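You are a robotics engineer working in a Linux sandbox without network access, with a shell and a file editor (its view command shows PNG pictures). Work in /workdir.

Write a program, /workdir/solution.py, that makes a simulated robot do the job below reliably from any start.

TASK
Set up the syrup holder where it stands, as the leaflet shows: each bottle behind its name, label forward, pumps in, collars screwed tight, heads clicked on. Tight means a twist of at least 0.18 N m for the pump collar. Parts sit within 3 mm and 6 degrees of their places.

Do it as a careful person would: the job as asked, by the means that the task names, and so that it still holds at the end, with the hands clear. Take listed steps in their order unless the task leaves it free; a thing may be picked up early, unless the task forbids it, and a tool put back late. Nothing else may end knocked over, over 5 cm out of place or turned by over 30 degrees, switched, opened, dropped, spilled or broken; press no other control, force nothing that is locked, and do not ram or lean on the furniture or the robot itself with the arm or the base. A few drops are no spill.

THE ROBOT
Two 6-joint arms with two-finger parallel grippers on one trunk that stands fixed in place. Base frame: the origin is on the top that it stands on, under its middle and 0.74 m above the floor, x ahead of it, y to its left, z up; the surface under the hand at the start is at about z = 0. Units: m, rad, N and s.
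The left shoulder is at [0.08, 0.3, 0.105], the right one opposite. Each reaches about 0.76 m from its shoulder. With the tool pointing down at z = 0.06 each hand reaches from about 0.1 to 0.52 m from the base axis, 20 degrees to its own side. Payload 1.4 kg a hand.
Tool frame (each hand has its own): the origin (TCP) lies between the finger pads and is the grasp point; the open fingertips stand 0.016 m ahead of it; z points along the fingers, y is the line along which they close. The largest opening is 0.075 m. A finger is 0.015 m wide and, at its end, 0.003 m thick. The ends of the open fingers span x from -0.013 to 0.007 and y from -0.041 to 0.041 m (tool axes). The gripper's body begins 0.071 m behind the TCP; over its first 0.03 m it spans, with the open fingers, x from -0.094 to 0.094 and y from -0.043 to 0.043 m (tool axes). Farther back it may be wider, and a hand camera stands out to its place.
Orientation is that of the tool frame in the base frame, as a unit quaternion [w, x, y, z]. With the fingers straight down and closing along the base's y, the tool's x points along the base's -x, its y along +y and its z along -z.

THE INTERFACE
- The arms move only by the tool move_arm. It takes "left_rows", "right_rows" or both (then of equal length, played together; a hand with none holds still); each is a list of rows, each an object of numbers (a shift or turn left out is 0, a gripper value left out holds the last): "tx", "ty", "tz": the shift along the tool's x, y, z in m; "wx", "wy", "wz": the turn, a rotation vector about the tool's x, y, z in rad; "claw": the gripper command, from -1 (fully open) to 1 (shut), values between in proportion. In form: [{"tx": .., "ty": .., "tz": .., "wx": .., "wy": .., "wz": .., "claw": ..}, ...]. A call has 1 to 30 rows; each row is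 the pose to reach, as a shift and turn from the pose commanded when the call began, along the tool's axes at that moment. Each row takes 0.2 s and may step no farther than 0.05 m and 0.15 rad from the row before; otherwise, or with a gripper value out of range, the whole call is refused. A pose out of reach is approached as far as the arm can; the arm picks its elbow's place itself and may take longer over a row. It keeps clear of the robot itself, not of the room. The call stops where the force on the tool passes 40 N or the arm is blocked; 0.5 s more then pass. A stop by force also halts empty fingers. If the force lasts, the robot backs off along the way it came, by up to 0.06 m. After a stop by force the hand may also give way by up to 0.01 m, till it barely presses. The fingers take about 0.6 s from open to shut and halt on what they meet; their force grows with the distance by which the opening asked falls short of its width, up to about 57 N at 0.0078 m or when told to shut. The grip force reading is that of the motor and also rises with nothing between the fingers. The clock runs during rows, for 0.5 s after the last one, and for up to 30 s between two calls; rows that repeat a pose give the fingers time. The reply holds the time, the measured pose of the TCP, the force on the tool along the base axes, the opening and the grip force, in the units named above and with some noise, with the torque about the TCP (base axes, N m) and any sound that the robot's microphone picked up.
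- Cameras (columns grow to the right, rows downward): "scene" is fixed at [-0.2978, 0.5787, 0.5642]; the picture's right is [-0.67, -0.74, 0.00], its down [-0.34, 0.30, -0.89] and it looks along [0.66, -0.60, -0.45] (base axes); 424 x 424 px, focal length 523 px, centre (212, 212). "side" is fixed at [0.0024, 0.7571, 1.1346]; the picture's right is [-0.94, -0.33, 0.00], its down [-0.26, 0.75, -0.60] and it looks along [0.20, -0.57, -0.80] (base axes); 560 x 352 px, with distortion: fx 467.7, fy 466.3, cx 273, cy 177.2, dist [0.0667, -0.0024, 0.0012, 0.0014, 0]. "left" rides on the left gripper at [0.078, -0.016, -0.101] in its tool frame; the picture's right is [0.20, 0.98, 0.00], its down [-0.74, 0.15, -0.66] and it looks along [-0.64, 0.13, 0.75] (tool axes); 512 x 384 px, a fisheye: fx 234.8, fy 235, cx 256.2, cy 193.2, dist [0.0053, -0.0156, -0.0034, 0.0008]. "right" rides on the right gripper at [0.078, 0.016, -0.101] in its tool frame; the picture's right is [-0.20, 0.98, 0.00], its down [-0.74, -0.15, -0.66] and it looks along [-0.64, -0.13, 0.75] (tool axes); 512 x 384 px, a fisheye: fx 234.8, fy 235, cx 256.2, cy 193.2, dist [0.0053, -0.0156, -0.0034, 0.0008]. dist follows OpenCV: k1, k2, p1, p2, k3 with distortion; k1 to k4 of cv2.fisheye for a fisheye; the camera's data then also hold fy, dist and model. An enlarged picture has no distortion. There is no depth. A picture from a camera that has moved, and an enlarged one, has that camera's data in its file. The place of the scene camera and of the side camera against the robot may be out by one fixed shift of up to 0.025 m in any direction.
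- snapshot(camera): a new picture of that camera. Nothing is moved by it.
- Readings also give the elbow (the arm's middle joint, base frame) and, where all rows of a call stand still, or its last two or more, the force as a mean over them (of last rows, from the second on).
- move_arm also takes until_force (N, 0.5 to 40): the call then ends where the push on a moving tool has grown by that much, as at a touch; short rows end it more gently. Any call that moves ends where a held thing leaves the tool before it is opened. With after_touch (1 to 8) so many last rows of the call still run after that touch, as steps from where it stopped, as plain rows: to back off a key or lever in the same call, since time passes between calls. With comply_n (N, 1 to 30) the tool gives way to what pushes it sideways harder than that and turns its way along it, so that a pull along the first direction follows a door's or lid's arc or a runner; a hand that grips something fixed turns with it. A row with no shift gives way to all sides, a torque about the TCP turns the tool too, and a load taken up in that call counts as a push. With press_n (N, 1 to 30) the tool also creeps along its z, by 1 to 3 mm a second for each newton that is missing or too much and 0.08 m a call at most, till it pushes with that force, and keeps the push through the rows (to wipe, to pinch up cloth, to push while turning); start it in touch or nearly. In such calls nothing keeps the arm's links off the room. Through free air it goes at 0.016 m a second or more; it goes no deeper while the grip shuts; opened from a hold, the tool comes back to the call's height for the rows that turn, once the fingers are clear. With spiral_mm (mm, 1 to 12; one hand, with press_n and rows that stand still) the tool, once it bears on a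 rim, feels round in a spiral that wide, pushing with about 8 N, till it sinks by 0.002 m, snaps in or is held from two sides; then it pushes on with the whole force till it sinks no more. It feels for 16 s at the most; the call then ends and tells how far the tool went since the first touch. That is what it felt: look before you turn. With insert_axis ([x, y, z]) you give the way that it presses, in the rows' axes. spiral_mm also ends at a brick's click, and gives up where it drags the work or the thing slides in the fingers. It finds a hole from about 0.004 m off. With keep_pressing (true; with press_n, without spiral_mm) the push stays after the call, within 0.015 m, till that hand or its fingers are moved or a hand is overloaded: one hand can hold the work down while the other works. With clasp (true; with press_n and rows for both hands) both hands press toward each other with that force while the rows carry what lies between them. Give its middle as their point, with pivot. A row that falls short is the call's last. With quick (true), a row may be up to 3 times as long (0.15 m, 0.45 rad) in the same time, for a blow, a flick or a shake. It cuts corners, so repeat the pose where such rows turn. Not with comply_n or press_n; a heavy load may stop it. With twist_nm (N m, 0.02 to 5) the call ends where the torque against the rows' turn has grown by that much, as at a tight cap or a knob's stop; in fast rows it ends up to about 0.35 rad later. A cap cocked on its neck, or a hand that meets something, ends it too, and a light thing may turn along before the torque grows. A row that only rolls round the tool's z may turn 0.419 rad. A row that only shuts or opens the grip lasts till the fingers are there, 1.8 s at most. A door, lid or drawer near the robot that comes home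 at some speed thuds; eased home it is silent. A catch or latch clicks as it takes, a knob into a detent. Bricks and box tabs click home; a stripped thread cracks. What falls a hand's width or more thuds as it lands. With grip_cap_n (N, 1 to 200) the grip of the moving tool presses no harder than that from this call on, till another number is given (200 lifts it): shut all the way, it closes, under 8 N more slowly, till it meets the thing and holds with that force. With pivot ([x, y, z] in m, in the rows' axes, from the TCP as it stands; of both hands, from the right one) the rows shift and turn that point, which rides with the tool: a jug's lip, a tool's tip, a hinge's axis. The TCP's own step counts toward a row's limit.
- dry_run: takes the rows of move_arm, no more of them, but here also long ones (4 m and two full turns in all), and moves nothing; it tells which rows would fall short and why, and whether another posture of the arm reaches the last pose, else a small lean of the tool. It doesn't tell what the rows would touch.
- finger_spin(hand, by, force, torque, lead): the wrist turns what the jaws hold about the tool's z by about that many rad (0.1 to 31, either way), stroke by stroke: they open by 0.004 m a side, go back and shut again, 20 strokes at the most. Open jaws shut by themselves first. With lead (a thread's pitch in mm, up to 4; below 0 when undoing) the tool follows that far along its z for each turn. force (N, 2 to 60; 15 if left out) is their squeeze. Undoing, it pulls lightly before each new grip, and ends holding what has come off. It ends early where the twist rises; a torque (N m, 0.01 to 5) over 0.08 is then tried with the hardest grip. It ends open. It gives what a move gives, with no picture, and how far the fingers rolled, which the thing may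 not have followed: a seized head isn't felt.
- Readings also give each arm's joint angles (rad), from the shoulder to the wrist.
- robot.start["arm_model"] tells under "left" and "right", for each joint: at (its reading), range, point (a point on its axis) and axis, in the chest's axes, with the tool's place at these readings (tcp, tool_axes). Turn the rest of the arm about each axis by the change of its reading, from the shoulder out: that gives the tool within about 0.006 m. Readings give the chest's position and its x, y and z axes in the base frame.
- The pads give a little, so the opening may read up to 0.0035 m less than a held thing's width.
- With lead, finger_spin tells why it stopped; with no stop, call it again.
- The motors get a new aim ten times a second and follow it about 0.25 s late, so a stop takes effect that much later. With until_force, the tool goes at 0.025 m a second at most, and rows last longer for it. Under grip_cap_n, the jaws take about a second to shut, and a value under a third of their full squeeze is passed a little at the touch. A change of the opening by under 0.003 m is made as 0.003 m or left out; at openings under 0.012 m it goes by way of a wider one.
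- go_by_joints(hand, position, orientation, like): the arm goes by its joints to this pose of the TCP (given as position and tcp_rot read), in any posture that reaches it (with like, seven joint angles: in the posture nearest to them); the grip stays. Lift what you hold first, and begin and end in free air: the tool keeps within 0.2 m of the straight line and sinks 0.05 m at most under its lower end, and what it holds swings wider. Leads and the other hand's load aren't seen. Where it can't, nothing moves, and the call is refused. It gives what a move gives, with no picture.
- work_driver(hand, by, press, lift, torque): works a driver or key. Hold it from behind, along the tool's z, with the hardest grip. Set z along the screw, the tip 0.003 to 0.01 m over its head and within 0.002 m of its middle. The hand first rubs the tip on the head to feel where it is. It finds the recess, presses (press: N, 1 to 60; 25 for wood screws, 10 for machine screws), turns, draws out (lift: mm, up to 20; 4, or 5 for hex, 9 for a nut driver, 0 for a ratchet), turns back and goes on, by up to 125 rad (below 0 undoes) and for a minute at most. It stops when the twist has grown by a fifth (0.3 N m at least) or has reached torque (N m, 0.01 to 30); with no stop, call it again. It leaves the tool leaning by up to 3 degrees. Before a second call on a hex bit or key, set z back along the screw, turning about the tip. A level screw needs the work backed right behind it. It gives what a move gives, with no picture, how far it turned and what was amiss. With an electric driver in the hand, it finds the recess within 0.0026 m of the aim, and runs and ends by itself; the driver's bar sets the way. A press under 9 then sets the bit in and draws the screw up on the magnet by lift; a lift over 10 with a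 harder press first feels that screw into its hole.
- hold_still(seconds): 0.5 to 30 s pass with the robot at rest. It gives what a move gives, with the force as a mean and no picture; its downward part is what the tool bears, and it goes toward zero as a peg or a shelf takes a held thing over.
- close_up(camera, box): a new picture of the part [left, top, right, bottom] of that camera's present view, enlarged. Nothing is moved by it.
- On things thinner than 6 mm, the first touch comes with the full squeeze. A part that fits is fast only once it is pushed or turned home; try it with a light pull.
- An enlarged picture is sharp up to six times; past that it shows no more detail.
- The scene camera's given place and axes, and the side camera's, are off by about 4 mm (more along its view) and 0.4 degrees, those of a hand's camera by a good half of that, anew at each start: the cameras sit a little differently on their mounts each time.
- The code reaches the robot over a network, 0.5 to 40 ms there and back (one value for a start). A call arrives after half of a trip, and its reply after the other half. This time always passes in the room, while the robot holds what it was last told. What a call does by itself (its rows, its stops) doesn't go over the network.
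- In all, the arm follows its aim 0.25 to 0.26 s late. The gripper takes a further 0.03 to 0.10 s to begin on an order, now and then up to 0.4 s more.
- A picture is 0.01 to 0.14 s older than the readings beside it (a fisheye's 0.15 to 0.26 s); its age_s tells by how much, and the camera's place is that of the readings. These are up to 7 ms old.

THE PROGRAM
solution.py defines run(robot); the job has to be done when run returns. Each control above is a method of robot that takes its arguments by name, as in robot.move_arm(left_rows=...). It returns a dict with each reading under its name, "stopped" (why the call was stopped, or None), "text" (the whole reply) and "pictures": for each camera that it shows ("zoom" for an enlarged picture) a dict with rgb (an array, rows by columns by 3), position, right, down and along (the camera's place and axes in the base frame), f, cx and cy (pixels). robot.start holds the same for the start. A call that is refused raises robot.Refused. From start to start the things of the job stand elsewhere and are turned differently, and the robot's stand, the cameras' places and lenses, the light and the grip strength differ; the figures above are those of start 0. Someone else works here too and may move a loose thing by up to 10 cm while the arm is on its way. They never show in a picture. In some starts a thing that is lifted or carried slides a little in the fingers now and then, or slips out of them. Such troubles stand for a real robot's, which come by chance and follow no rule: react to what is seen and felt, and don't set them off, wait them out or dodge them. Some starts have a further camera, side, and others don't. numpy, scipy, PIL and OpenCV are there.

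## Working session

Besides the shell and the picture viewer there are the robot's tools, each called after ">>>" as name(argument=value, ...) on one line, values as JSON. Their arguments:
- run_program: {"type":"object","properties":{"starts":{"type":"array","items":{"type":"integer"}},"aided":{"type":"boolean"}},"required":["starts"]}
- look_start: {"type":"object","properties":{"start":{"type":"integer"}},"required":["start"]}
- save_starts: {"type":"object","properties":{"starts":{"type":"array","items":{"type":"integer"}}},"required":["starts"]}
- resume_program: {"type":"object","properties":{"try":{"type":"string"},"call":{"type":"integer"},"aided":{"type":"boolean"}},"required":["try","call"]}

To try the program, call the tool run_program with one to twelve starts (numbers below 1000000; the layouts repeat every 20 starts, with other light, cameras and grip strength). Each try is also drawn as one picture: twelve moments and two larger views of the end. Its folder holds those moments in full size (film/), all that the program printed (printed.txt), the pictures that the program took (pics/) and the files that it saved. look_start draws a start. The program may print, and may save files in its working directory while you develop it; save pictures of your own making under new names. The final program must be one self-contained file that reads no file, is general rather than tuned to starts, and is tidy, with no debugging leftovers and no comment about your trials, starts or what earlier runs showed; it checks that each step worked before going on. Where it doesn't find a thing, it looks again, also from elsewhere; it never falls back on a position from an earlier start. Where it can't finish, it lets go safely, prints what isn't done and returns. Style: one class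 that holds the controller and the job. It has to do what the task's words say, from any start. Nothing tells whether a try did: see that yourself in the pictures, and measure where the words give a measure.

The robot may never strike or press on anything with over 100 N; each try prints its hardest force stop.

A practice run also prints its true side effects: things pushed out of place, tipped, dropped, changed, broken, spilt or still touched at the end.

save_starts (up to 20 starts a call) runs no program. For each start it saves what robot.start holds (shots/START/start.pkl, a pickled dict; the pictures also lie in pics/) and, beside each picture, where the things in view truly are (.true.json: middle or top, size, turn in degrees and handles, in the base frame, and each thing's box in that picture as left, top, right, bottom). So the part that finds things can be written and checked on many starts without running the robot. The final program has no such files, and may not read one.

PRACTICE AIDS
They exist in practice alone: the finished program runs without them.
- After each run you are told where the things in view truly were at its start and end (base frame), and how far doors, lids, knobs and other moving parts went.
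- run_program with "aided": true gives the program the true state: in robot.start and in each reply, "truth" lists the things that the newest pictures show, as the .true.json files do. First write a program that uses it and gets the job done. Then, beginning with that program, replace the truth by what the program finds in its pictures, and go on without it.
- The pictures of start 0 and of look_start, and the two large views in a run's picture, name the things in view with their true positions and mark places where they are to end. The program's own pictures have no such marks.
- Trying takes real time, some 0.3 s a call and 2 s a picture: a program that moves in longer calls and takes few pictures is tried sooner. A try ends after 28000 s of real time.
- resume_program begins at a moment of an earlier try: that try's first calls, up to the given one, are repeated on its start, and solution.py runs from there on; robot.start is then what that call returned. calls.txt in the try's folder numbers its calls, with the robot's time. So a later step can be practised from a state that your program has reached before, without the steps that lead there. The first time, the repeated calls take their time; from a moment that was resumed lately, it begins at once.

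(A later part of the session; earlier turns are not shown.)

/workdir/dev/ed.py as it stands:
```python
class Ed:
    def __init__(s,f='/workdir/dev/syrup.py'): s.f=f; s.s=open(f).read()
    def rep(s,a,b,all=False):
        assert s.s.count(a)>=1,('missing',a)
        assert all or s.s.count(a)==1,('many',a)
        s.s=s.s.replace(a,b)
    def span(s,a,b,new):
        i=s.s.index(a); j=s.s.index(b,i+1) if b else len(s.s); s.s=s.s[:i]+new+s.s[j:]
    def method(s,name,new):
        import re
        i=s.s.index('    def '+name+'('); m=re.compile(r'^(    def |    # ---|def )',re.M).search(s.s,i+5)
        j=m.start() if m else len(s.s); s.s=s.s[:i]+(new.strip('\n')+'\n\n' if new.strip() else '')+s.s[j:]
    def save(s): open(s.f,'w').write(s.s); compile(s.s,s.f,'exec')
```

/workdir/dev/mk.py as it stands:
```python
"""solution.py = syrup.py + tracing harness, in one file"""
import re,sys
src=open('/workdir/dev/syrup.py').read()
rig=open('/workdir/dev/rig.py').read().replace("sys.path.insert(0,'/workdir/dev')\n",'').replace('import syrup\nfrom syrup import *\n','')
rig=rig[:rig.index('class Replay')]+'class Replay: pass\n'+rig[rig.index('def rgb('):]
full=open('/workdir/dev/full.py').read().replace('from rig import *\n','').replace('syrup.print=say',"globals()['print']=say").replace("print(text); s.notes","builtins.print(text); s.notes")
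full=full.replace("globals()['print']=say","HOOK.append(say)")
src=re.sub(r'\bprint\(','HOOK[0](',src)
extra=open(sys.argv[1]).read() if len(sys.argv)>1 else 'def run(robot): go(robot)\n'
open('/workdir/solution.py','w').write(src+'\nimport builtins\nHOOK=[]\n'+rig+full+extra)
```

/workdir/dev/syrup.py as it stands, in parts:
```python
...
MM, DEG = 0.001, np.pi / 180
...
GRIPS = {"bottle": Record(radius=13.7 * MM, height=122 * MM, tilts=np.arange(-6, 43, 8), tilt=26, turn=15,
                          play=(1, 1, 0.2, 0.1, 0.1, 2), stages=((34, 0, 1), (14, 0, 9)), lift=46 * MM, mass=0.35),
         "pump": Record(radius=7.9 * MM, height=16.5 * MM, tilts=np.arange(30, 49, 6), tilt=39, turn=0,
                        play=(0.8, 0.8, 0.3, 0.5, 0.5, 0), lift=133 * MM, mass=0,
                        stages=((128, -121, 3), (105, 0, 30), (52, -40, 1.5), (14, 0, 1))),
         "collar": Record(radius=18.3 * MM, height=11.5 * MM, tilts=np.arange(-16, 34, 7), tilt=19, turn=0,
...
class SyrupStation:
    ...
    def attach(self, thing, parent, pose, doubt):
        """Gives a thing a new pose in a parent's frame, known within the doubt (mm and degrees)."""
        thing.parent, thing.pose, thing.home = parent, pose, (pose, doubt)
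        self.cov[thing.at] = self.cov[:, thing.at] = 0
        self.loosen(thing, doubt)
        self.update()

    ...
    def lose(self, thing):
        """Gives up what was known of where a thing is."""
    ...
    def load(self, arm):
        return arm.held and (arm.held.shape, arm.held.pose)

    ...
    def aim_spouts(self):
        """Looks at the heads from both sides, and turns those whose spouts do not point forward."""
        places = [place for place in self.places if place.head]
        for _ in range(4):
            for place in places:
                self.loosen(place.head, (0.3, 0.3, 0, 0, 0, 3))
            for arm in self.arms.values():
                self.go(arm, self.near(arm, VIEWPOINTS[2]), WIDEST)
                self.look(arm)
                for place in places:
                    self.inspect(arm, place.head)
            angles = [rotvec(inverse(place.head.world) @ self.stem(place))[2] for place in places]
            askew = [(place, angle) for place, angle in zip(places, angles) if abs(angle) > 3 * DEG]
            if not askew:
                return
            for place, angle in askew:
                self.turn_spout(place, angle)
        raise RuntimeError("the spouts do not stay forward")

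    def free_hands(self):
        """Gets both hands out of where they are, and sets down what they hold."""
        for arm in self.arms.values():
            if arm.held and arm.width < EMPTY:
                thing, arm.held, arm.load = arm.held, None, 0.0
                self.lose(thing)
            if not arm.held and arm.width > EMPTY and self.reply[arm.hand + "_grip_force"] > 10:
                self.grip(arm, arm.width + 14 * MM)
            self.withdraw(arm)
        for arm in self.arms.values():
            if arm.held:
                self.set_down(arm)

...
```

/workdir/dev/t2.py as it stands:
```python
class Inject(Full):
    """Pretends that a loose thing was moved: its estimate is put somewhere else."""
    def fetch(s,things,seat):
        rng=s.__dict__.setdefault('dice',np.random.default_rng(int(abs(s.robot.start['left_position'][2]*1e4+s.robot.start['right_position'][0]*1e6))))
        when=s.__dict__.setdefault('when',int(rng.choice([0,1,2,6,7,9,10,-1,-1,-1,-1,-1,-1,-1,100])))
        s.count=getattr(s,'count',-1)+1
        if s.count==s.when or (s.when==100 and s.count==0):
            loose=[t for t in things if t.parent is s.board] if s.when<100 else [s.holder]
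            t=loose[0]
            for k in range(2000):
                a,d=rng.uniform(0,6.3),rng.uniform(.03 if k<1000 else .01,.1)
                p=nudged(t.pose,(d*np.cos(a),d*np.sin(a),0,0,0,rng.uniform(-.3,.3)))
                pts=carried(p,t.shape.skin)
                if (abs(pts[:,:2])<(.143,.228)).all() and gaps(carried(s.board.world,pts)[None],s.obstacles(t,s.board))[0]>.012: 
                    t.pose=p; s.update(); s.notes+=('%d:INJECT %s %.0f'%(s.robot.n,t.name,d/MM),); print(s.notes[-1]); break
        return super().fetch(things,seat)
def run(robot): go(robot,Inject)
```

>>> resume_program(try="032_start143", call=586, aided=true)

```text
start 143: the program ran to its end; ended at 1014 s after 27 calls; force stops 0; side effects: none; picture: runs/034_start143/film.png
truly, at the start (base frame, m): vanilla syrup bottle middle [0.42, 0.102, 0.073], turned -90.0 degrees; syrup pump middle [0.425, -0.062, 0.094], turned -90.0 degrees; caramel syrup bottle middle [0.437, 0.007, 0.073], turned -69.0 degrees; syrup pump middle [0.425, -0.127, 0.094], turned -90.0 degrees; mint syrup bottle middle [0.438, 0.21, 0.073], turned -99.0 degrees; syrup pump middle [0.425, -0.192, 0.094], turned -90.0 degrees; pump collar middle [0.223, 0.185, 0.017], turned 90.0 degrees; pump head middle [0.22, -0.186, 0.019], turned 0.0 degrees; pump collar middle [0.291, 0.185, 0.017], turned 90.0 degrees; pump head middle [0.282, -0.186, 0.019], turned 0.0 degrees; pump collar middle [0.353, 0.185, 0.017], turned 90.0 degrees; pump head middle [0.344, -0.186, 0.019], turned 0.0 degrees; syrup leaflet middle [0.566, -0.487, 0.133], turned -95.0 degrees; small drying board middle [0.335, 0.0, 0.067], turned -90.0 degrees; syrup holder middle [0.265, 0.0, 0.025],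 turned -90.0 degrees; yellow bar cloth middle [0.321, 0.699, 0.023], its own corners [[0.331, 0.802, 0.012], [0.331, 0.694, 0.005], [0.335, 0.575, 0.038], [0.234, 0.734, 0.005]], 33% lying open
truly, at the end (base frame, m): vanilla syrup bottle middle [0.265, 0.075, 0.081], turned -88.0 degrees; syrup pump middle [0.266, -0.074, 0.106], turned -71.0 degrees; caramel syrup bottle middle [0.265, 0.0, 0.081], turned -92.0 degrees; syrup pump middle [0.266, 0.001, 0.106], turned -60.0 degrees; mint syrup bottle middle [0.266, -0.075, 0.081], turned -92.0 degrees; syrup pump middle [0.265, 0.074, 0.106], turned -19.0 degrees; pump collar middle [0.266, -0.075, 0.143], turned 138.0 degrees; pump head middle [0.25, 0.075, 0.186], turned -92.0 degrees; pump collar middle [0.265, 0.0, 0.143], turned 30.0 degrees; pump head middle [0.282, -0.186, 0.019], turned 0.0 degrees; pump collar middle [0.265, 0.075, 0.143], turned 73.0 degrees; pump head middle [0.344, -0.186, 0.019], turned 0.0 degrees; syrup holder middle [0.265, 0.0, 0.025], turned -90.0 degrees; small drying board middle [0.335, 0.0, 0.067], turned -90.0 degrees
#### aim_spouts y=0 call 0 t=964
dumped s000.pkl at call 586
  move 1 r by [ 107.5 -152.9   55.5] 90° off [0.5 0.3 2.4] [ 0.2 -0.5 -0.5] F [-0.  0.  2.] w 74.7
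  move 2 l by [ -88.3 -170.2   40.3] 34° off [-1.5  0.4  0.9] [ 0.2 -0.   0.3] F [-2.  2. -2.] w 75.0
  look 3 l W ok hea 49:0.94 hea 45:0.96
  look 4 l Z ok van 36:0.42 hea 45:0.91
  move 5 l by [-39.9 -39.3  31.7] 57° off [1.1 0.5 0.6] [0.  0.5 0.1] F [ 0. -1.  2.] w 75.0
  move 6 r by [-117.8  -31.7  -44.9] 77° off [1.3 0.8 1.5] [ 1.1 -0.3  0.7] F [1. 1. 1.] w 74.7
  look 7 r W ok hea 68:1.00 hea 69:1.00 hea 70:0.97
  look 8 r Z ok hea 70:0.89
8:spout 4.9
  take head (273.4 85.4 175.7 | -0.9 0.9 -5.3) left -35/34 -30/34 to (273.4 85.4 175.7 | -0.9 0.9 -0.4)
  move 9 l by [ 64.   42.3 -36.1] 43° off [-0.1 -0.1  1.5] [-0.2 -0.2 -0. ] F [ 1. -1.  2.] w 44.0
  move 10 r by [-17.6  12.7  -5. ] 62° off [-0.7 -1.1  0.5] [-0.6  0.1 -0.3] F [2. 1. 1.] w 74.7
  look 11 l W ok hea 57:0.95
  look 12 l Z ok hea 56:0.93
  move 13 l by [ 11.5  -7.2 -21.8] 0° off [ 0.7  0.8 -1.3] [ 0.  0. -0.] F [-0. -3.  3.] w 44.0
  look 14 l Z ok hea 58:0.90
  move 15 l by [  6.   -6.  -10.8] 0° off [-0.2 -0.5  1.3] [ 0.1 -0.3 -0.2] F [-1. -1.  0.] w 44.0
  look 16 l Z ok hea 55:0.95
  move 18 l by [-0.3 -0.5  0. ] 5° off [-0.2 -0.1 -0.1] [ 0.1 -0.2 -0.2] F [-2.  2. -0.] w 26.7
  move 20 l by [-19.3  11.7  33. ] 0° off [-0.2 -0.  -0.5] [0.2 0.2 0.1] F [ 1.  1. -1.] w 43.7
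  move 21 l by [-20.9  -0.6   3.7] 10° off [0.5 0.3 0.7] [-0.2 -0.1  0.2] F [2. 1. 1.] w 74.7
  look 22 l W ok hea 47:0.96
  look 23 l Z ok van 35:0.37 hea 46:0.91
  move 24 l by [144.4 -78.1  43.2] 58° off [-1.  -0.   3.4] [-0.6 -0.1 -0.1] F [-2.  1. -2.] w 74.7
  move 25 r by [ 17.4 -11.4   4. ] 63° off [-0.3  1.7 -0.1] [-0.  -0.1  0.2] F [ 0. -0. -1.] w 74.7
  look 26 r W ok hea 67:0.93
  look 27 r Z ok hea 67:0.90
  spouts -1.8
  truth vani 265 75 81 y-88 t0; pump 266 -74 106 y-71 t0; cara 265 0 81 y-92 t0; pump 266 1 106 y-60 t0; mint 266 -75 81 y-92 t0; pump 265 74 106 y-19 t0; coll 266 -75 143 y138 t0; head 250 75 186 y-92 t2; coll 265 0 143 y30 t0; head 282 -186 19 y0 t0; coll 265 75 143 y73 t0; head 344 -186 19 y0 t0; hold 265 0 25 y-90 t0; smal 335 0 67 y-90 t0
  err boa(-0 -0 -0°) pum(-1 -1) pum(-1 -1) pum(-0 0) van(-0 -1 -1°) car(-1 0 -1°) min(-2 1 1°) col(-0 -0) col(-0 0) col(-2 0) hea(-1 -0 -1°) hea(-1 0 -1°) hea(-1 -0 0°)
```

```bash
cd /workdir/dev; sed -i 's/if abs(angle) > 3 \* DEG\]/if abs(angle) > 2.5 * DEG]/' syrup.py; grep -c "" /dev/null; for f in $(grep -l "slipped out\|askew" ../runs/*/trace.txt); do echo == $f; grep -B7 "^Trouble.*\(slipped out\|askew\)" $f | grep -v "^  look\|dumped" | cut -c1-190; done; grep -h "^   !" ../runs/03[02]*/trace.txt | sed 's/^   ! [0-9]* //; s/[0-9.]\+/N/g' | cut -c1-150 | sort | uniq -c | sort -rn | head -20
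```

```text
0
== ../runs/029_start128/trace.txt
  move 49 l by [  4.5  -5.8 -12.6] 1° off [1.6 1.5 1.3] [-0.  -0.2 -0.2] F [-0.  1.  2.] w 42.9
  move 51 l by [-1.3 -1.5 -1.2] 0° off [-0.7 -1.8 -0.9] [0.1 0.  0.1] F [-1.  1. -0.] w 42.9
   ! 54 move_arm stopped in row 6 (left hand): the held thing left the tool; the commanded pose is now the measured one ['stopped in row 6 (left hand): the held thing left the tool; the comm
  move 54 l by [ 0.   0.  49.5] 0° off [ 0.4  0.6 -5.7] [-0.1  0.2 -0.1] F [ 0.  0. -1.] w 0.0
Trouble: the mint slipped out.
== ../runs/032_start149/trace.txt
  move 165 l by [ 10.5  -7.2 -24.6] 1° off [0.9 1.3 0.9] [-0.2  0.   0.2] F [-0.  0.  1.] w 43.2
  move 167 l by [  4.5  -4.8 -14.4] 0° off [-0.5 -1.5 -0.1] [-0.  -0.1  0. ] F [1. 1. 1.] w 43.2
   ! 170 move_arm stopped in row 6 (left hand): the held thing left the tool; the commanded pose is now the measured one ['stopped in row 6 (left hand): the held thing left the tool; the com
  move 170 l by [ 0.   0.  49.5] 0° off [-0.7 -1.7 -5.1] [ 0.2  0.  -0. ] F [-1. -0.  0.] w 0.0
Trouble: the vanilla slipped out.
     68 move_arm stopped in row N (left hand): the torque grew by the amount asked; the commanded pose is now the measured one ['stopped in row N (left hand):
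     57 move_arm None ['heard: snap']
     56 move_arm None ["right hand out of reach, approached as far as the arm can: row N (row N: the arm would meet the robot's body; short by N m and N rad)"
     52 move_arm stopped in row N (right hand): the torque grew by the amount asked; the commanded pose is now the measured one ['stopped in row N (right hand
      5 move_arm None ['right hand out of reach, approached as far as the arm can: row N (row N: joint N at its end (N is at the shoulder); short by N m and N
      3 move_arm None ["left hand out of reach, approached as far as the arm can: row N (row N: the arm can't take that pose from this posture; short by N m a
      2 move_arm stopped in row N (left hand): the held thing left the tool; the commanded pose is now the measured one ['stopped in row N (left hand): the he
      2 move_arm stopped in row N (left hand): the force on the tool changed by as much as was asked; the commanded pose now lies on the row's line, as far al
      1 move_arm None ['right hand out of reach, approached as far as the arm can: row N (row N: the arm would meet the other arm; short by N m and N rad)']
      1 move_arm None ['left hand out of reach, approached as far as the arm can: row N (row N: the arm would meet the other arm; short by N m and N rad)']
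      1 move_arm None ['left hand out of reach, approached as far as the arm can: row N (row N: joint N at its end (N is at the shoulder); short by N m and N 
```

```bash
cd /workdir/dev; cat > q18.py <<'E'
from rig import *
import glob
cnt=0
for run in sorted(glob.glob('/workdir/runs/'+sys.argv[1])):
    try: start,log=pickle.load(open(run+'/log.pkl','rb'))
    except Exception as e: continue
    if 'truth' not in start or len(log)<300: continue
    cnt+=1; known=[(t['name'],np.array(t['centre'])) for t in start['truth'] if 'centre' in t]; out=[]; grip=0
    for n,(name,k,r) in enumerate(log,1):
        if max(r['left_grip_force'],r['right_grip_force'])>15: grip=n
        for t in r.get('truth',[]):
            if 'centre' not in t: continue
            c=np.array(t['centre']); same=[p for m,p in known if m==t['name']]
            if same and min(np.linalg.norm(c-p) for p in same)>.008 and (n-grip>3 or not grip) and c[2]<.078 and (len(same)>2 or 'pump' not in t['name']): out.append((n,t['name'][:12],list((c/MM).round())))
            if not same or min(np.linalg.norm(c-p) for p in same)>.002: known.append((t['name'],c))
    if out: print(run[-12:],out[:4])
print(cnt,'runs')
E
python q18.py "0[23]*" | sed 's/np.float64//g' | cut -c1-250
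```

```text
Traceback (most recent call last):
  File "/workdir/dev/q18.py", line 10, in <module>
    if max(r['left_grip_force'],r['right_grip_force'])>15: grip=n
           ~^^^^^^^^^^^^^^^^^^^
KeyError: 'left_grip_force'
```

```bash
cd /workdir/dev; sed -i "s/max(r\['left_grip_force'\],r\['right_grip_force'\])/max(r.get('left_grip_force',0),r.get('right_grip_force',0))/" q18.py; python q18.py "0[23]*" | sed 's/np.float64//g' | cut -c1-250
```

```text
027_start109 [(673, 'syrup pump', [(139.0), (16.0), (30.0)])]
029_start123 [(82, 'short post', [(298.0), (103.0), (-274.0)])]
029_start129 [(47, 'short post', [(302.0), (153.0), (-274.0)])]
39 runs
```

```bash
cd /workdir/dev; cat > e33.py <<'E'
from ed import Ed
e=Ed()
e.rep("""                thing, arm.held, arm.load = arm.held, None, 0.0
                self.lose(thing)
""","""                thing, arm.held, arm.load = arm.held, None, 0.0
                if arm.shelf.parent is self.rack:  # a pump can only be taken up again from there
                    self.attach(thing, self.rack, arm.shelf.pose, GRIPS["pump"].play)
                else:
                    self.lose(thing)
""")
e.save()
E
python e33.py; cp syrup.py vers/syrup_035.py; sed -i 's/\[0,1,2,6,7,9,10,-1,-1,-1,-1,-1,-1,-1,100\]/[0,1,2,6,7,8,9,10,11,-1,-1,-1,100]/' t2.py; python mk.py t2.py; export OMP_NUM_THREADS=1 OPENBLAS_NUM_THREADS=1; timeout 500 python dry.py "[5]"
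```

```text
5  128s min:l-50/26 car:l-40/26 van:l0/42 pum:r49/42 pum:r40/42 pum:r40/42 col:l-40/33 Tr130 col:l-59/26 Tl120 col:l-50/26 Tl130 hea:r20/40 hea:r-7/42 hea:r-17/42 hea:r0/47
```

>>> run_program(starts=[165,168,203,205,206,209,211,212,213,216,217,218], aided=true)

```text
start 165: the program ran to its end; ended at 1222 s after 837 calls; force stops 0; side effects: none; picture: runs/035_start165/film.png
truly, at the start (base frame, m): vanilla syrup bottle middle [0.4, 0.106, 0.073], turned -177.0 degrees; syrup pump middle [0.425, -0.062, 0.094], turned -90.0 degrees; caramel syrup bottle middle [0.42, 0.014, 0.073], turned -90.0 degrees; syrup pump middle [0.425, -0.127, 0.094], turned -90.0 degrees; mint syrup bottle middle [0.42, 0.19, 0.073], turned -90.0 degrees; syrup pump middle [0.425, -0.192, 0.094], turned -90.0 degrees; pump collar middle [0.223, 0.185, 0.017], turned 90.0 degrees; pump head middle [0.194, -0.161, 0.019], turned -82.0 degrees; pump collar middle [0.291, 0.185, 0.017], turned 90.0 degrees; pump head middle [0.282, -0.186, 0.019], turned 0.0 degrees; pump collar middle [0.353, 0.185, 0.017], turned 90.0 degrees; pump head middle [0.361, -0.166, 0.019], turned 18.0 degrees; syrup leaflet middle [0.546, -0.459, 0.133], turned -90.0 degrees; small drying board middle [0.335, 0.0, 0.067], turned -90.0 degrees; syrup holder middle [0.265, 0.0, 0.025], turned -90.0 degrees; yellow bar cloth middle [0.321, 0.699, 0.023], its own corners [[0.331, 0.802, 0.012], [0.331, 0.694, 0.005], [0.335, 0.575, 0.038], [0.234, 0.734, 0.005]], 33% lying open
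truly, at the end (base frame, m): vanilla syrup bottle middle [0.266, 0.075, 0.081], turned -92.0 degrees; syrup pump middle [0.266, -0.073, 0.106], turned -98.0 degrees; caramel syrup bottle middle [0.265, 0.0, 0.081], turned -93.0 degrees; syrup pump middle [0.265, 0.0, 0.106], turned -107.0 degrees; mint syrup bottle middle [0.265, -0.074, 0.081], turned -89.0 degrees; syrup pump middle [0.266, 0.074, 0.106], turned -84.0 degrees; pump collar middle [0.265, -0.074, 0.143], turned 147.0 degrees; pump head middle [0.25, 0.075, 0.186], turned -91.0 degrees; pump collar middle [0.265, 0.0, 0.143], turned 77.0 degrees; pump head middle [0.25, 0.0, 0.186], turned -91.0 degrees; pump collar middle [0.266, 0.075, 0.143], turned 74.0 degrees; pump head middle [0.25, -0.073, 0.186], turned -90.0 degrees; syrup leaflet middle [0.546, -0.459, 0.133], turned -90.0 degrees; syrup holder middle [0.265, 0.0, 0.025], turned -90.0 degrees; small drying board middle [0.335, 0.0, 0.067], turned -90.0 degrees; yellow bar cloth middle [0.321, 0.699, 0.023], its own corners [[0.331, 0.802, 0.012], [0.331, 0.694, 0.005], [0.335, 0.575, 0.038], [0.234, 0.734, 0.005]], 33% lying open
end calls 837 min 50 54:INJECT holder 31 106:the mint does not go into its place. 798:spout 3.4

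start 168: the program ran to its end; ended at 1170 s after 787 calls; force stops 0; side effects: none; picture: runs/035_start168/film.png
truly, at the start (base frame, m): vanilla syrup bottle middle [0.427, 0.111, 0.073], turned -139.0 degrees; syrup pump middle [0.425, -0.062, 0.094], turned -90.0 degrees; caramel syrup bottle middle [0.406, 0.016, 0.073], turned 110.0 degrees; syrup pump middle [0.425, -0.127, 0.094], turned -90.0 degrees; mint syrup bottle middle [0.42, 0.19, 0.073], turned -90.0 degrees; syrup pump middle [0.425, -0.192, 0.094], turned -90.0 degrees; pump collar middle [0.21, 0.18, 0.017], turned -26.0 degrees; pump head middle [0.22, -0.186, 0.019], turned 0.0 degrees; pump collar middle [0.291, 0.185, 0.017], turned 90.0 degrees; pump head middle [0.275, -0.173, 0.019], turned -174.0 degrees; pump collar middle [0.353, 0.185, 0.017], turned 90.0 degrees; pump head middle [0.344, -0.186, 0.019], turned 0.0 degrees; syrup leaflet middle [0.589, -0.463, 0.133], turned -94.0 degrees; small drying board middle [0.335, 0.0, 0.067], turned -90.0 degrees; syrup holder middle [0.265, 0.0, 0.025], turned -90.0 degrees; yellow bar cloth middle [0.321, 0.699, 0.023], its own corners [[0.331, 0.802, 0.012], [0.331, 0.694, 0.005], [0.335, 0.575, 0.038], [0.234, 0.734, 0.005]], 33% lying open
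truly, at the end (base frame, m): vanilla syrup bottle middle [0.266, 0.076, 0.081], turned -92.0 degrees; syrup pump middle [0.265, -0.074, 0.106], turned -70.0 degrees; caramel syrup bottle middle [0.265, 0.0, 0.081], turned -92.0 degrees; syrup pump middle [0.265, 0.001, 0.106], turned -88.0 degrees; mint syrup bottle middle [0.265, -0.075, 0.081], turned -92.0 degrees; syrup pump middle [0.266, 0.076, 0.106], turned -91.0 degrees; pump collar middle [0.265, -0.075, 0.143], turned 22.0 degrees; pump head middle [0.25, 0.076, 0.186], turned -90.0 degrees; pump collar middle [0.265, 0.0, 0.143], turned 100.0 degrees; pump head middle [0.25, 0.001, 0.186], turned -91.0 degrees; pump collar middle [0.266, 0.076, 0.143], turned 89.0 degrees; pump head middle [0.249, -0.074, 0.186], turned -91.0 degrees; syrup leaflet middle [0.589, -0.463, 0.133], turned -94.0 degrees; small drying board middle [0.335, 0.0, 0.067], turned -90.0 degrees; syrup holder middle [0.265, 0.0, 0.025], turned -90.0 degrees; yellow bar cloth middle [0.321, 0.699, 0.023], its own corners [[0.331, 0.802, 0.012], [0.331, 0.694, 0.005], [0.335, 0.575, 0.038], [0.234, 0.734, 0.005]], 33% lying open
end calls 787 min 47 496:INJECT collar 33 500:something has been moved.

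start 203: the program ran to its end; ended at 1063 s after 734 calls; force stops 0; side effects: none; picture: runs/035_start203/film.png
truly, at the start (base frame, m): vanilla syrup bottle middle [0.42, 0.102, 0.073], turned -90.0 degrees; syrup pump middle [0.425, -0.062, 0.094], turned -90.0 degrees; caramel syrup bottle middle [0.437, 0.007, 0.073], turned -69.0 degrees; syrup pump middle [0.425, -0.127, 0.094], turned -90.0 degrees; mint syrup bottle middle [0.438, 0.21, 0.073], turned -99.0 degrees; syrup pump middle [0.425, -0.192, 0.094], turned -90.0 degrees; pump collar middle [0.223, 0.185, 0.017], turned 90.0 degrees; pump collar middle [0.291, 0.185, 0.017], turned 90.0 degrees; pump head middle [0.282, -0.186, 0.019], turned 0.0 degrees; pump collar middle [0.353, 0.185, 0.017], turned 90.0 degrees; pump head middle [0.344, -0.186, 0.019], turned 0.0 degrees; syrup leaflet middle [0.566, -0.487, 0.133], turned -95.0 degrees; small drying board middle [0.335, 0.0, 0.067], turned -90.0 degrees; syrup holder middle [0.265, 0.0, 0.025], turned -90.0 degrees; yellow bar cloth middle [0.321, 0.699, 0.023], its own corners [[0.331, 0.802, 0.012], [0.331, 0.694, 0.005], [0.335, 0.575, 0.038], [0.234, 0.734, 0.005]], 33% lying open
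truly, at the end (base frame, m): vanilla syrup bottle middle [0.265, 0.075, 0.081], turned -93.0 degrees; syrup pump middle [0.266, -0.075, 0.106], turned -93.0 degrees; caramel syrup bottle middle [0.265, 0.0, 0.081], turned -92.0 degrees; syrup pump middle [0.265, 0.075, 0.106], turned -48.0 degrees; mint syrup bottle middle [0.265, -0.075, 0.081], turned -93.0 degrees; syrup pump middle [0.266, 0.0, 0.106], turned -93.0 degrees; pump collar middle [0.265, -0.075, 0.143], turned 136.0 degrees; pump head middle [0.25, 0.075, 0.186], turned -91.0 degrees; pump collar middle [0.265, 0.0, 0.143], turned 103.0 degrees; pump head middle [0.25, 0.0, 0.186], turned -91.0 degrees; pump collar middle [0.265, 0.075, 0.143], turned 70.0 degrees; pump head middle [0.251, -0.074, 0.186], turned -93.0 degrees; syrup leaflet middle [0.566, -0.487, 0.133], turned -95.0 degrees; syrup holder middle [0.265, 0.0, 0.025], turned -90.0 degrees; small drying board middle [0.335, 0.0, 0.067], turned -90.0 degrees; yellow bar cloth middle [0.321, 0.699, 0.023], its own corners [[0.331, 0.802, 0.012], [0.331, 0.694, 0.005], [0.335, 0.575, 0.038], [0.234, 0.734, 0.005]], 33% lying open
end calls 734 min 44 696:spout -3.1

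start 205: the program ran to its end; ended at 1387 s after 957 calls; force stops 0; side effects: none; picture: runs/035_start205/film.png
truly, at the start (base frame, m): vanilla syrup bottle middle [0.4, 0.106, 0.073], turned -177.0 degrees; syrup pump middle [0.425, -0.062, 0.094], turned -90.0 degrees; caramel syrup bottle middle [0.42, 0.014, 0.073], turned -90.0 degrees; syrup pump middle [0.425, -0.127, 0.094], turned -90.0 degrees; mint syrup bottle middle [0.42, 0.19, 0.073], turned -90.0 degrees; syrup pump middle [0.425, -0.192, 0.094], turned -90.0 degrees; pump collar middle [0.223, 0.185, 0.017], turned 90.0 degrees; pump head middle [0.194, -0.161, 0.019], turned -82.0 degrees; pump collar middle [0.291, 0.185, 0.017], turned 90.0 degrees; pump head middle [0.282, -0.186, 0.019], turned 0.0 degrees; pump collar middle [0.353, 0.185, 0.017], turned 90.0 degrees; pump head middle [0.361, -0.166, 0.019], turned 18.0 degrees; syrup leaflet middle [0.546, -0.459, 0.133], turned -90.0 degrees; small drying board middle [0.335, 0.0, 0.067], turned -90.0 degrees; syrup holder middle [0.265, 0.0, 0.025], turned -90.0 degrees; yellow bar cloth middle [0.321, 0.699, 0.023], its own corners [[0.331, 0.802, 0.012], [0.331, 0.694, 0.005], [0.335, 0.575, 0.038], [0.234, 0.734, 0.005]], 33% lying open
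truly, at the end (base frame, m): vanilla syrup bottle middle [0.266, 0.075, 0.081], turned -92.0 degrees; syrup pump middle [0.266, -0.074, 0.106], turned -99.0 degrees; caramel syrup bottle middle [0.265, 0.0, 0.081], turned -92.0 degrees; syrup pump middle [0.266, 0.0, 0.106], turned -87.0 degrees; mint syrup bottle middle [0.266, -0.074, 0.081], turned -90.0 degrees; syrup pump middle [0.266, 0.075, 0.106], turned -78.0 degrees; pump collar middle [0.266, -0.074, 0.143], turned 142.0 degrees; pump head middle [0.25, 0.075, 0.186], turned -91.0 degrees; pump collar middle [0.265, 0.0, 0.143], turned 88.0 degrees; pump head middle [0.25, 0.0, 0.186], turned -89.0 degrees; pump collar middle [0.266, 0.075, 0.143], turned 133.0 degrees; pump head middle [0.25, -0.074, 0.186], turned -90.0 degrees; syrup leaflet middle [0.546, -0.459, 0.133], turned -90.0 degrees; syrup holder middle [0.265, 0.0, 0.025], turned -90.0 degrees; small drying board middle [0.335, 0.0, 0.067], turned -90.0 degrees; yellow bar cloth middle [0.321, 0.699, 0.023], its own corners [[0.331, 0.802, 0.012], [0.331, 0.694, 0.005], [0.335, 0.575, 0.038], [0.234, 0.734, 0.005]], 33% lying open
end calls 957 min 55 122:the vanilla slipped out. 655:the collar does not go into its place. 918:spout 3.1

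start 206: the program ran to its end; ended at 1090 s after 739 calls; force stops 0; side effects: none; picture: runs/035_start206/film.png
truly, at the start (base frame, m): vanilla syrup bottle middle [0.42, 0.102, 0.073], turned -90.0 degrees; syrup pump middle [0.425, -0.062, 0.094], turned -90.0 degrees; caramel syrup bottle middle [0.401, 0.015, 0.073], turned 139.0 degrees; syrup pump middle [0.425, -0.127, 0.094], turned -90.0 degrees; mint syrup bottle middle [0.42, 0.19, 0.073], turned -90.0 degrees; syrup pump middle [0.425, -0.192, 0.094], turned -90.0 degrees; pump collar middle [0.223, 0.185, 0.017], turned 90.0 degrees; pump head middle [0.22, -0.186, 0.019], turned 0.0 degrees; pump collar middle [0.291, 0.185, 0.017], turned 90.0 degrees; pump head middle [0.282, -0.186, 0.019], turned 0.0 degrees; pump collar middle [0.353, 0.185, 0.017], turned 90.0 degrees; pump head middle [0.351, -0.168, 0.019], turned -25.0 degrees; syrup leaflet middle [0.581, -0.456, 0.133], turned -90.0 degrees; small drying board middle [0.335, 0.0, 0.067], turned -90.0 degrees; syrup holder middle [0.265, 0.0, 0.025], turned -90.0 degrees; yellow bar cloth middle [0.321, 0.699, 0.023], its own corners [[0.331, 0.802, 0.012], [0.331, 0.694, 0.005], [0.335, 0.575, 0.038], [0.234, 0.734, 0.005]], 33% lying open
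truly, at the end (base frame, m): vanilla syrup bottle middle [0.265, 0.075, 0.081], turned -92.0 degrees; syrup pump middle [0.266, -0.075, 0.106], turned -91.0 degrees; caramel syrup bottle middle [0.265, 0.0, 0.081], turned -93.0 degrees; syrup pump middle [0.265, 0.0, 0.106], turned -103.0 degrees; mint syrup bottle middle [0.265, -0.075, 0.081], turned -92.0 degrees; syrup pump middle [0.266, 0.074, 0.106], turned -30.0 degrees; pump collar middle [0.265, -0.075, 0.143], turned 4.0 degrees; pump head middle [0.25, 0.075, 0.186], turned -91.0 degrees; pump collar middle [0.265, 0.0, 0.143], turned 87.0 degrees; pump head middle [0.249, 0.001, 0.186], turned -91.0 degrees; pump collar middle [0.265, 0.075, 0.143], turned 82.0 degrees; pump head middle [0.25, -0.075, 0.186], turned -91.0 degrees; syrup leaflet middle [0.581, -0.456, 0.133], turned -90.0 degrees; small drying board middle [0.335, 0.0, 0.067], turned -90.0 degrees; syrup holder middle [0.265, 0.0, 0.025], turned -90.0 degrees; yellow bar cloth middle [0.321, 0.699, 0.023], its own corners [[0.331, 0.802, 0.012], [0.331, 0.694, 0.005], [0.335, 0.575, 0.038], [0.234, 0.734, 0.005]], 33% lying open
end calls 739 min 44

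start 209: the program ran to its end; ended at 1367 s after 853 calls; force stops 0; side effects: none; picture: runs/035_start209/film.png
truly, at the start (base frame, m): vanilla syrup bottle middle [0.37, 0.152, 0.073], turned -90.0 degrees; syrup pump middle [0.375, -0.012, 0.094], turned -90.0 degrees; caramel syrup bottle middle [0.37, 0.064, 0.073], turned -90.0 degrees; syrup pump middle [0.375, -0.077, 0.094], turned -90.0 degrees; mint syrup bottle middle [0.381, 0.245, 0.073], turned 115.0 degrees; syrup pump middle [0.375, -0.142, 0.094], turned -90.0 degrees; pump collar middle [0.173, 0.235, 0.017], turned 90.0 degrees; pump head middle [0.162, -0.109, 0.019], turned 175.0 degrees; pump collar middle [0.241, 0.235, 0.017], turned 90.0 degrees; pump head middle [0.232, -0.136, 0.019], turned 0.0 degrees; pump collar middle [0.303, 0.235, 0.017], turned 90.0 degrees; pump head middle [0.315, -0.118, 0.019], turned 178.0 degrees; syrup leaflet middle [0.519, -0.426, 0.133], turned -91.0 degrees; syrup holder middle [0.215, 0.05, 0.025], turned -90.0 degrees; small drying board middle [0.285, 0.05, 0.067], turned -90.0 degrees; teal t-shirt middle [0.256, -0.687, 0.037], its own corners (two of the hem, then the upper outer ends) [[0.24, -0.705, 0.005], [0.249, -0.654, 0.006], [0.22, -0.599, 0.005], [0.306, -0.732, 0.005]], the middle of its top edge [0.253, -0.659, 0.068], 18% lying open
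truly, at the end (base frame, m): vanilla syrup bottle middle [0.215, 0.125, 0.081], turned -92.0 degrees; syrup pump middle [0.216, 0.05, 0.106], turned -73.0 degrees; caramel syrup bottle middle [0.216, 0.049, 0.081], turned -92.0 degrees; syrup pump middle [0.215, -0.024, 0.106], turned -74.0 degrees; mint syrup bottle middle [0.215, -0.025, 0.081], turned -92.0 degrees; syrup pump middle [0.215, 0.125, 0.106], turned -23.0 degrees; pump collar middle [0.215, 0.125, 0.143], turned -29.0 degrees; pump head middle [0.2, -0.024, 0.186], turned -91.0 degrees; pump collar middle [0.215, -0.025, 0.143], turned 117.0 degrees; pump head middle [0.2, 0.05, 0.186], turned -92.0 degrees; pump collar middle [0.216, 0.049, 0.143], turned 94.0 degrees; pump head middle [0.199, 0.125, 0.186], turned -92.0 degrees; syrup leaflet middle [0.519, -0.426, 0.133], turned -91.0 degrees; syrup holder middle [0.215, 0.05, 0.025], turned -90.0 degrees; small drying board middle [0.285, 0.05, 0.067], turned -90.0 degrees; teal t-shirt middle [0.256, -0.687, 0.037], its own corners (two of the hem, then the upper outer ends) [[0.24, -0.705, 0.005], [0.249, -0.654, 0.006], [0.22, -0.599, 0.005], [0.306, -0.732, 0.005]], the middle of its top edge [0.253, -0.659, 0.068], 18% lying open
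end calls 853 min 53 54:INJECT holder 45 83:something has been moved.

start 211: the program ran to its end; ended at 1006 s after 675 calls; force stops 0; side effects: none; picture: runs/035_start211/film.png
truly, at the start (base frame, m): vanilla syrup bottle middle [0.42, 0.102, 0.073], turned -90.0 degrees; syrup pump middle [0.425, -0.062, 0.094], turned -90.0 degrees; caramel syrup bottle middle [0.42, 0.014, 0.073], turned -90.0 degrees; syrup pump middle [0.425, -0.127, 0.094], turned -90.0 degrees; mint syrup bottle middle [0.42, 0.19, 0.073], turned -90.0 degrees; syrup pump middle [0.425, -0.192, 0.094], turned -90.0 degrees; pump collar middle [0.205, 0.175, 0.017], turned 137.0 degrees; pump head middle [0.22, -0.186, 0.019], turned 0.0 degrees; pump collar middle [0.291, 0.185, 0.017], turned 90.0 degrees; pump head middle [0.282, -0.186, 0.019], turned 0.0 degrees; pump collar middle [0.354, 0.174, 0.017], turned -124.0 degrees; pump head middle [0.344, -0.186, 0.019], turned 0.0 degrees; syrup leaflet middle [0.571, -0.482, 0.133], turned -92.0 degrees; small drying board middle [0.335, 0.0, 0.067], turned -90.0 degrees; syrup holder middle [0.265, 0.0, 0.025], turned -90.0 degrees; yellow bar cloth middle [0.321, 0.699, 0.023], its own corners [[0.331, 0.802, 0.012], [0.331, 0.694, 0.005], [0.335, 0.575, 0.038], [0.234, 0.734, 0.005]], 33% lying open
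truly, at the end (base frame, m): vanilla syrup bottle middle [0.266, 0.074, 0.081], turned -91.0 degrees; syrup pump middle [0.265, -0.075, 0.106], turned -85.0 degrees; caramel syrup bottle middle [0.266, 0.0, 0.081], turned -91.0 degrees; syrup pump middle [0.267, 0.074, 0.106], turned -81.0 degrees; mint syrup bottle middle [0.265, -0.075, 0.081], turned -92.0 degrees; syrup pump middle [0.266, -0.001, 0.106], turned -90.0 degrees; pump collar middle [0.265, -0.075, 0.143], turned -170.0 degrees; pump head middle [0.251, 0.074, 0.186], turned -91.0 degrees; pump collar middle [0.266, 0.0, 0.143], turned 109.0 degrees; pump head middle [0.251, -0.001, 0.186], turned -91.0 degrees; pump collar middle [0.266, 0.074, 0.143], turned -134.0 degrees; pump head middle [0.25, -0.074, 0.186], turned -92.0 degrees; syrup leaflet middle [0.571, -0.482, 0.133], turned -92.0 degrees; syrup holder middle [0.265, 0.0, 0.025], turned -90.0 degrees; small drying board middle [0.335, 0.0, 0.067], turned -90.0 degrees; yellow bar cloth middle [0.321, 0.699, 0.023], its own corners [[0.331, 0.802, 0.012], [0.331, 0.694, 0.005], [0.335, 0.575, 0.038], [0.234, 0.734, 0.005]], 33% lying open
end calls 675 min 41 247:INJECT collar 32 251:something has been moved.

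start 212: the program ran to its end; ended at 1037 s after 709 calls; force stops 0; side effects: none; picture: runs/035_start212/film.png
truly, at the start (base frame, m): vanilla syrup bottle middle [0.42, 0.102, 0.073], turned -90.0 degrees; syrup pump middle [0.425, -0.062, 0.094], turned -90.0 degrees; caramel syrup bottle middle [0.42, 0.014, 0.073], turned -90.0 degrees; syrup pump middle [0.425, -0.127, 0.094], turned -90.0 degrees; mint syrup bottle middle [0.42, 0.19, 0.073], turned -90.0 degrees; syrup pump middle [0.425, -0.192, 0.094], turned -90.0 degrees; pump collar middle [0.223, 0.185, 0.017], turned 90.0 degrees; pump head middle [0.22, -0.186, 0.019], turned 0.0 degrees; pump collar middle [0.291, 0.185, 0.017], turned 90.0 degrees; pump head middle [0.282, -0.186, 0.019], turned 0.0 degrees; pump collar middle [0.349, 0.205, 0.017], turned -119.0 degrees; pump head middle [0.344, -0.186, 0.019], turned 0.0 degrees; syrup leaflet middle [0.593, -0.48, 0.133], turned -92.0 degrees; small drying board middle [0.335, 0.0, 0.067], turned -90.0 degrees; syrup holder middle [0.265, 0.0, 0.025], turned -90.0 degrees; yellow bar cloth middle [0.321, 0.699, 0.023], its own corners [[0.331, 0.802, 0.012], [0.331, 0.694, 0.005], [0.335, 0.575, 0.038], [0.234, 0.734, 0.005]], 33% lying open
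truly, at the end (base frame, m): vanilla syrup bottle middle [0.265, 0.075, 0.081], turned -93.0 degrees; syrup pump middle [0.266, -0.075, 0.106], turned -84.0 degrees; caramel syrup bottle middle [0.266, 0.0, 0.081], turned -91.0 degrees; syrup pump middle [0.265, 0.076, 0.106], turned -44.0 degrees; mint syrup bottle middle [0.265, -0.075, 0.081], turned -92.0 degrees; syrup pump middle [0.265, 0.001, 0.106], turned -63.0 degrees; pump collar middle [0.265, -0.075, 0.143], turned 8.0 degrees; pump head middle [0.25, 0.076, 0.186], turned -90.0 degrees; pump collar middle [0.266, 0.0, 0.143], turned 76.0 degrees; pump head middle [0.25, 0.001, 0.186], turned -91.0 degrees; pump collar middle [0.265, 0.075, 0.143], turned -129.0 degrees; pump head middle [0.25, -0.074, 0.186], turned -92.0 degrees; syrup leaflet middle [0.593, -0.48, 0.133], turned -92.0 degrees; small drying board middle [0.335, 0.0, 0.067], turned -90.0 degrees; syrup holder middle [0.265, 0.0, 0.025], turned -90.0 degrees; yellow bar cloth middle [0.321, 0.699, 0.023], its own corners [[0.331, 0.802, 0.012], [0.331, 0.694, 0.005], [0.335, 0.575, 0.038], [0.234, 0.734, 0.005]], 33% lying open
end calls 709 min 43 270:INJECT collar 89 274:something has been moved.

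start 213: the program ran to its end; ended at 954 s after 653 calls; force stops 0; side effects: none; picture: runs/035_start213/film.png
truly, at the start (base frame, m): vanilla syrup bottle middle [0.42, 0.102, 0.073], turned -90.0 degrees; syrup pump middle [0.425, -0.062, 0.094], turned -90.0 degrees; caramel syrup bottle middle [0.42, 0.014, 0.073], turned -90.0 degrees; syrup pump middle [0.425, -0.127, 0.094], turned -90.0 degrees; mint syrup bottle middle [0.423, 0.208, 0.073], turned 8.0 degrees; syrup pump middle [0.425, -0.192, 0.094], turned -90.0 degrees; pump collar middle [0.208, 0.195, 0.017], turned 149.0 degrees; pump head middle [0.22, -0.186, 0.019], turned 0.0 degrees; pump collar middle [0.291, 0.185, 0.017], turned 90.0 degrees; pump head middle [0.282, -0.186, 0.019], turned 0.0 degrees; pump collar middle [0.353, 0.185, 0.017], turned 90.0 degrees; pump head middle [0.344, -0.186, 0.019], turned 0.0 degrees; syrup leaflet middle [0.575, -0.478, 0.133], turned -91.0 degrees; small drying board middle [0.335, 0.0, 0.067], turned -90.0 degrees; syrup holder middle [0.265, 0.0, 0.025], turned -90.0 degrees; yellow bar cloth middle [0.321, 0.699, 0.023], its own corners [[0.331, 0.802, 0.012], [0.331, 0.694, 0.005], [0.335, 0.575, 0.038], [0.234, 0.734, 0.005]], 33% lying open
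truly, at the end (base frame, m): vanilla syrup bottle middle [0.266, 0.075, 0.081], turned -92.0 degrees; syrup pump middle [0.265, -0.076, 0.106], turned -72.0 degrees; caramel syrup bottle middle [0.266, 0.0, 0.081], turned -92.0 degrees; syrup pump middle [0.266, 0.0, 0.106], turned -96.0 degrees; mint syrup bottle middle [0.265, -0.075, 0.081], turned -92.0 degrees; syrup pump middle [0.266, 0.074, 0.106], turned -43.0 degrees; pump collar middle [0.265, -0.075, 0.143], turned -160.0 degrees; pump head middle [0.25, 0.075, 0.186], turned -91.0 degrees; pump collar middle [0.266, 0.0, 0.143], turned 102.0 degrees; pump head middle [0.251, 0.0, 0.186], turned -90.0 degrees; pump collar middle [0.266, 0.075, 0.143], turned 79.0 degrees; pump head middle [0.25, -0.075, 0.186], turned -93.0 degrees; syrup leaflet middle [0.575, -0.478, 0.133], turned -91.0 degrees; syrup holder middle [0.265, 0.0, 0.025], turned -90.0 degrees; small drying board middle [0.335, 0.0, 0.067], turned -90.0 degrees; yellow bar cloth middle [0.321, 0.699, 0.023], its own corners [[0.331, 0.802, 0.012], [0.331, 0.694, 0.005], [0.335, 0.575, 0.038], [0.234, 0.734, 0.005]], 33% lying open
end calls 653 min 40

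start 216: the program ran to its end; ended at 1100 s after 748 calls; force stops 0; side effects: none; picture: runs/035_start216/film.png
truly, at the start (base frame, m): vanilla syrup bottle middle [0.427, 0.108, 0.073], turned -81.0 degrees; syrup pump middle [0.425, -0.062, 0.094], turned -90.0 degrees; caramel syrup bottle middle [0.42, 0.014, 0.073], turned -90.0 degrees; syrup pump middle [0.425, -0.127, 0.094], turned -90.0 degrees; mint syrup bottle middle [0.436, 0.202, 0.073], turned -96.0 degrees; syrup pump middle [0.425, -0.192, 0.094], turned -90.0 degrees; pump collar middle [0.223, 0.185, 0.017], turned 90.0 degrees; pump head middle [0.22, -0.186, 0.019], turned 0.0 degrees; pump collar middle [0.294, 0.203, 0.017], turned -147.0 degrees; pump head middle [0.282, -0.186, 0.019], turned 0.0 degrees; pump collar middle [0.353, 0.185, 0.017], turned 90.0 degrees; pump head middle [0.344, -0.186, 0.019], turned 0.0 degrees; syrup leaflet middle [0.564, -0.478, 0.133], turned -93.0 degrees; small drying board middle [0.335, 0.0, 0.067], turned -90.0 degrees; syrup holder middle [0.265, 0.0, 0.025], turned -90.0 degrees; yellow bar cloth middle [0.321, 0.699, 0.023], its own corners [[0.331, 0.802, 0.012], [0.331, 0.694, 0.005], [0.335, 0.575, 0.038], [0.234, 0.734, 0.005]], 33% lying open
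truly, at the end (base frame, m): vanilla syrup bottle middle [0.266, 0.075, 0.081], turned -92.0 degrees; syrup pump middle [0.265, -0.076, 0.106], turned -86.0 degrees; caramel syrup bottle middle [0.266, 0.0, 0.081], turned -91.0 degrees; syrup pump middle [0.266, 0.0, 0.106], turned -58.0 degrees; mint syrup bottle middle [0.265, -0.075, 0.081], turned -92.0 degrees; syrup pump middle [0.265, 0.075, 0.106], turned -103.0 degrees; pump collar middle [0.266, 0.0, 0.143], turned 118.0 degrees; pump head middle [0.25, 0.075, 0.186], turned -92.0 degrees; pump collar middle [0.265, -0.075, 0.143], turned -137.0 degrees; pump head middle [0.251, 0.0, 0.186], turned -89.0 degrees; pump collar middle [0.266, 0.075, 0.143], turned 78.0 degrees; pump head middle [0.25, -0.075, 0.186], turned -92.0 degrees; syrup leaflet middle [0.564, -0.478, 0.133], turned -93.0 degrees; small drying board middle [0.335, 0.0, 0.067], turned -90.0 degrees; syrup holder middle [0.265, 0.0, 0.025], turned -90.0 degrees; yellow bar cloth middle [0.321, 0.699, 0.023], its own corners [[0.331, 0.802, 0.012], [0.331, 0.694, 0.005], [0.335, 0.575, 0.038], [0.234, 0.734, 0.005]], 33% lying open
end calls 748 min 45 90:INJECT caramel 77 94:something has been moved.

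start 217: the program ran to its end; ended at 1228 s after 824 calls; force stops 0; side effects: none; picture: runs/035_start217/film.png
truly, at the start (base frame, m): vanilla syrup bottle middle [0.42, 0.102, 0.073], turned -90.0 degrees; syrup pump middle [0.425, -0.062, 0.094], turned -90.0 degrees; caramel syrup bottle middle [0.434, 0.022, 0.073], turned 160.0 degrees; syrup pump middle [0.425, -0.127, 0.094], turned -90.0 degrees; mint syrup bottle middle [0.42, 0.19, 0.073], turned -90.0 degrees; syrup pump middle [0.425, -0.192, 0.094], turned -90.0 degrees; pump collar middle [0.212, 0.17, 0.017], turned 71.0 degrees; pump head middle [0.202, -0.17, 0.019], turned -17.0 degrees; pump collar middle [0.291, 0.185, 0.017], turned 90.0 degrees; pump head middle [0.282, -0.186, 0.019], turned 0.0 degrees; pump collar middle [0.353, 0.185, 0.017], turned 90.0 degrees; pump head middle [0.344, -0.186, 0.019], turned 0.0 degrees; syrup leaflet middle [0.554, -0.47, 0.133], turned -88.0 degrees; small drying board middle [0.335, 0.0, 0.067], turned -90.0 degrees; syrup holder middle [0.265, 0.0, 0.025], turned -90.0 degrees; yellow bar cloth middle [0.321, 0.699, 0.023], its own corners [[0.331, 0.802, 0.012], [0.331, 0.694, 0.005], [0.335, 0.575, 0.038], [0.234, 0.734, 0.005]], 33% lying open
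truly, at the end (base frame, m): vanilla syrup bottle middle [0.266, 0.075, 0.081], turned -92.0 degrees; syrup pump middle [0.265, -0.075, 0.106], turned -85.0 degrees; caramel syrup bottle middle [0.266, 0.0, 0.081], turned -92.0 degrees; syrup pump middle [0.266, 0.0, 0.106], turned -56.0 degrees; mint syrup bottle middle [0.265, -0.075, 0.081], turned -92.0 degrees; syrup pump middle [0.266, 0.075, 0.106], turned -32.0 degrees; pump collar middle [0.265, -0.075, 0.143], turned 112.0 degrees; pump head middle [0.25, 0.075, 0.186], turned -91.0 degrees; pump collar middle [0.266, 0.0, 0.143], turned 49.0 degrees; pump head middle [0.25, 0.0, 0.186], turned -90.0 degrees; pump collar middle [0.266, 0.075, 0.143], turned 70.0 degrees; pump head middle [0.249, -0.075, 0.186], turned -91.0 degrees; syrup leaflet middle [0.554, -0.47, 0.133], turned -88.0 degrees; syrup holder middle [0.265, 0.0, 0.025], turned -90.0 degrees; small drying board middle [0.335, 0.0, 0.067], turned -90.0 degrees; yellow bar cloth middle [0.321, 0.699, 0.023], its own corners [[0.331, 0.802, 0.012], [0.331, 0.694, 0.005], [0.335, 0.575, 0.038], [0.234, 0.734, 0.005]], 33% lying open
end calls 824 min 50 54:INJECT mint 36 58:something has been moved. 696:disturbed

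start 218: the program ran to its end; ended at 1092 s after 735 calls; force stops 0; side effects: none; picture: runs/035_start218/film.png
truly, at the start (base frame, m): vanilla syrup bottle middle [0.42, 0.102, 0.073], turned -90.0 degrees; syrup pump middle [0.425, -0.062, 0.094], turned -90.0 degrees; caramel syrup bottle middle [0.42, 0.014, 0.073], turned -90.0 degrees; syrup pump middle [0.425, -0.127, 0.094], turned -90.0 degrees; mint syrup bottle middle [0.42, 0.19, 0.073], turned -90.0 degrees; syrup pump middle [0.425, -0.192, 0.094], turned -90.0 degrees; pump collar middle [0.223, 0.185, 0.017], turned 90.0 degrees; pump head middle [0.22, -0.186, 0.019], turned 0.0 degrees; pump collar middle [0.291, 0.185, 0.017], turned 90.0 degrees; pump head middle [0.282, -0.186, 0.019], turned 0.0 degrees; pump collar middle [0.353, 0.185, 0.017], turned 90.0 degrees; pump head middle [0.344, -0.186, 0.019], turned 0.0 degrees; syrup leaflet middle [0.589, -0.482, 0.133], turned -91.0 degrees; small drying board middle [0.335, 0.0, 0.067], turned -90.0 degrees; syrup holder middle [0.265, 0.0, 0.025], turned -90.0 degrees; yellow bar cloth middle [0.321, 0.699, 0.023], its own corners [[0.331, 0.802, 0.012], [0.331, 0.694, 0.005], [0.335, 0.575, 0.038], [0.234, 0.734, 0.005]], 33% lying open
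truly, at the end (base frame, m): vanilla syrup bottle middle [0.265, 0.075, 0.081], turned -92.0 degrees; syrup pump middle [0.265, -0.075, 0.106], turned -111.0 degrees; caramel syrup bottle middle [0.265, 0.0, 0.081], turned -92.0 degrees; syrup pump middle [0.265, 0.001, 0.106], turned -93.0 degrees; mint syrup bottle middle [0.265, -0.075, 0.081], turned -92.0 degrees; syrup pump middle [0.265, 0.075, 0.106], turned -91.0 degrees; pump collar middle [0.265, -0.075, 0.143], turned 132.0 degrees; pump head middle [0.25, 0.076, 0.186], turned -91.0 degrees; pump collar middle [0.265, 0.0, 0.143], turned 71.0 degrees; pump head middle [0.249, 0.001, 0.186], turned -91.0 degrees; pump collar middle [0.265, 0.075, 0.143], turned 69.0 degrees; pump head middle [0.249, -0.075, 0.186], turned -92.0 degrees; syrup leaflet middle [0.589, -0.482, 0.133], turned -91.0 degrees; small drying board middle [0.335, 0.0, 0.067], turned -90.0 degrees; syrup holder middle [0.265, 0.0, 0.025], turned -90.0 degrees; yellow bar cloth middle [0.321, 0.699, 0.023], its own corners [[0.331, 0.802, 0.012], [0.331, 0.694, 0.005], [0.335, 0.575, 0.038], [0.234, 0.734, 0.005]], 33% lying open
end calls 735 min 46
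```

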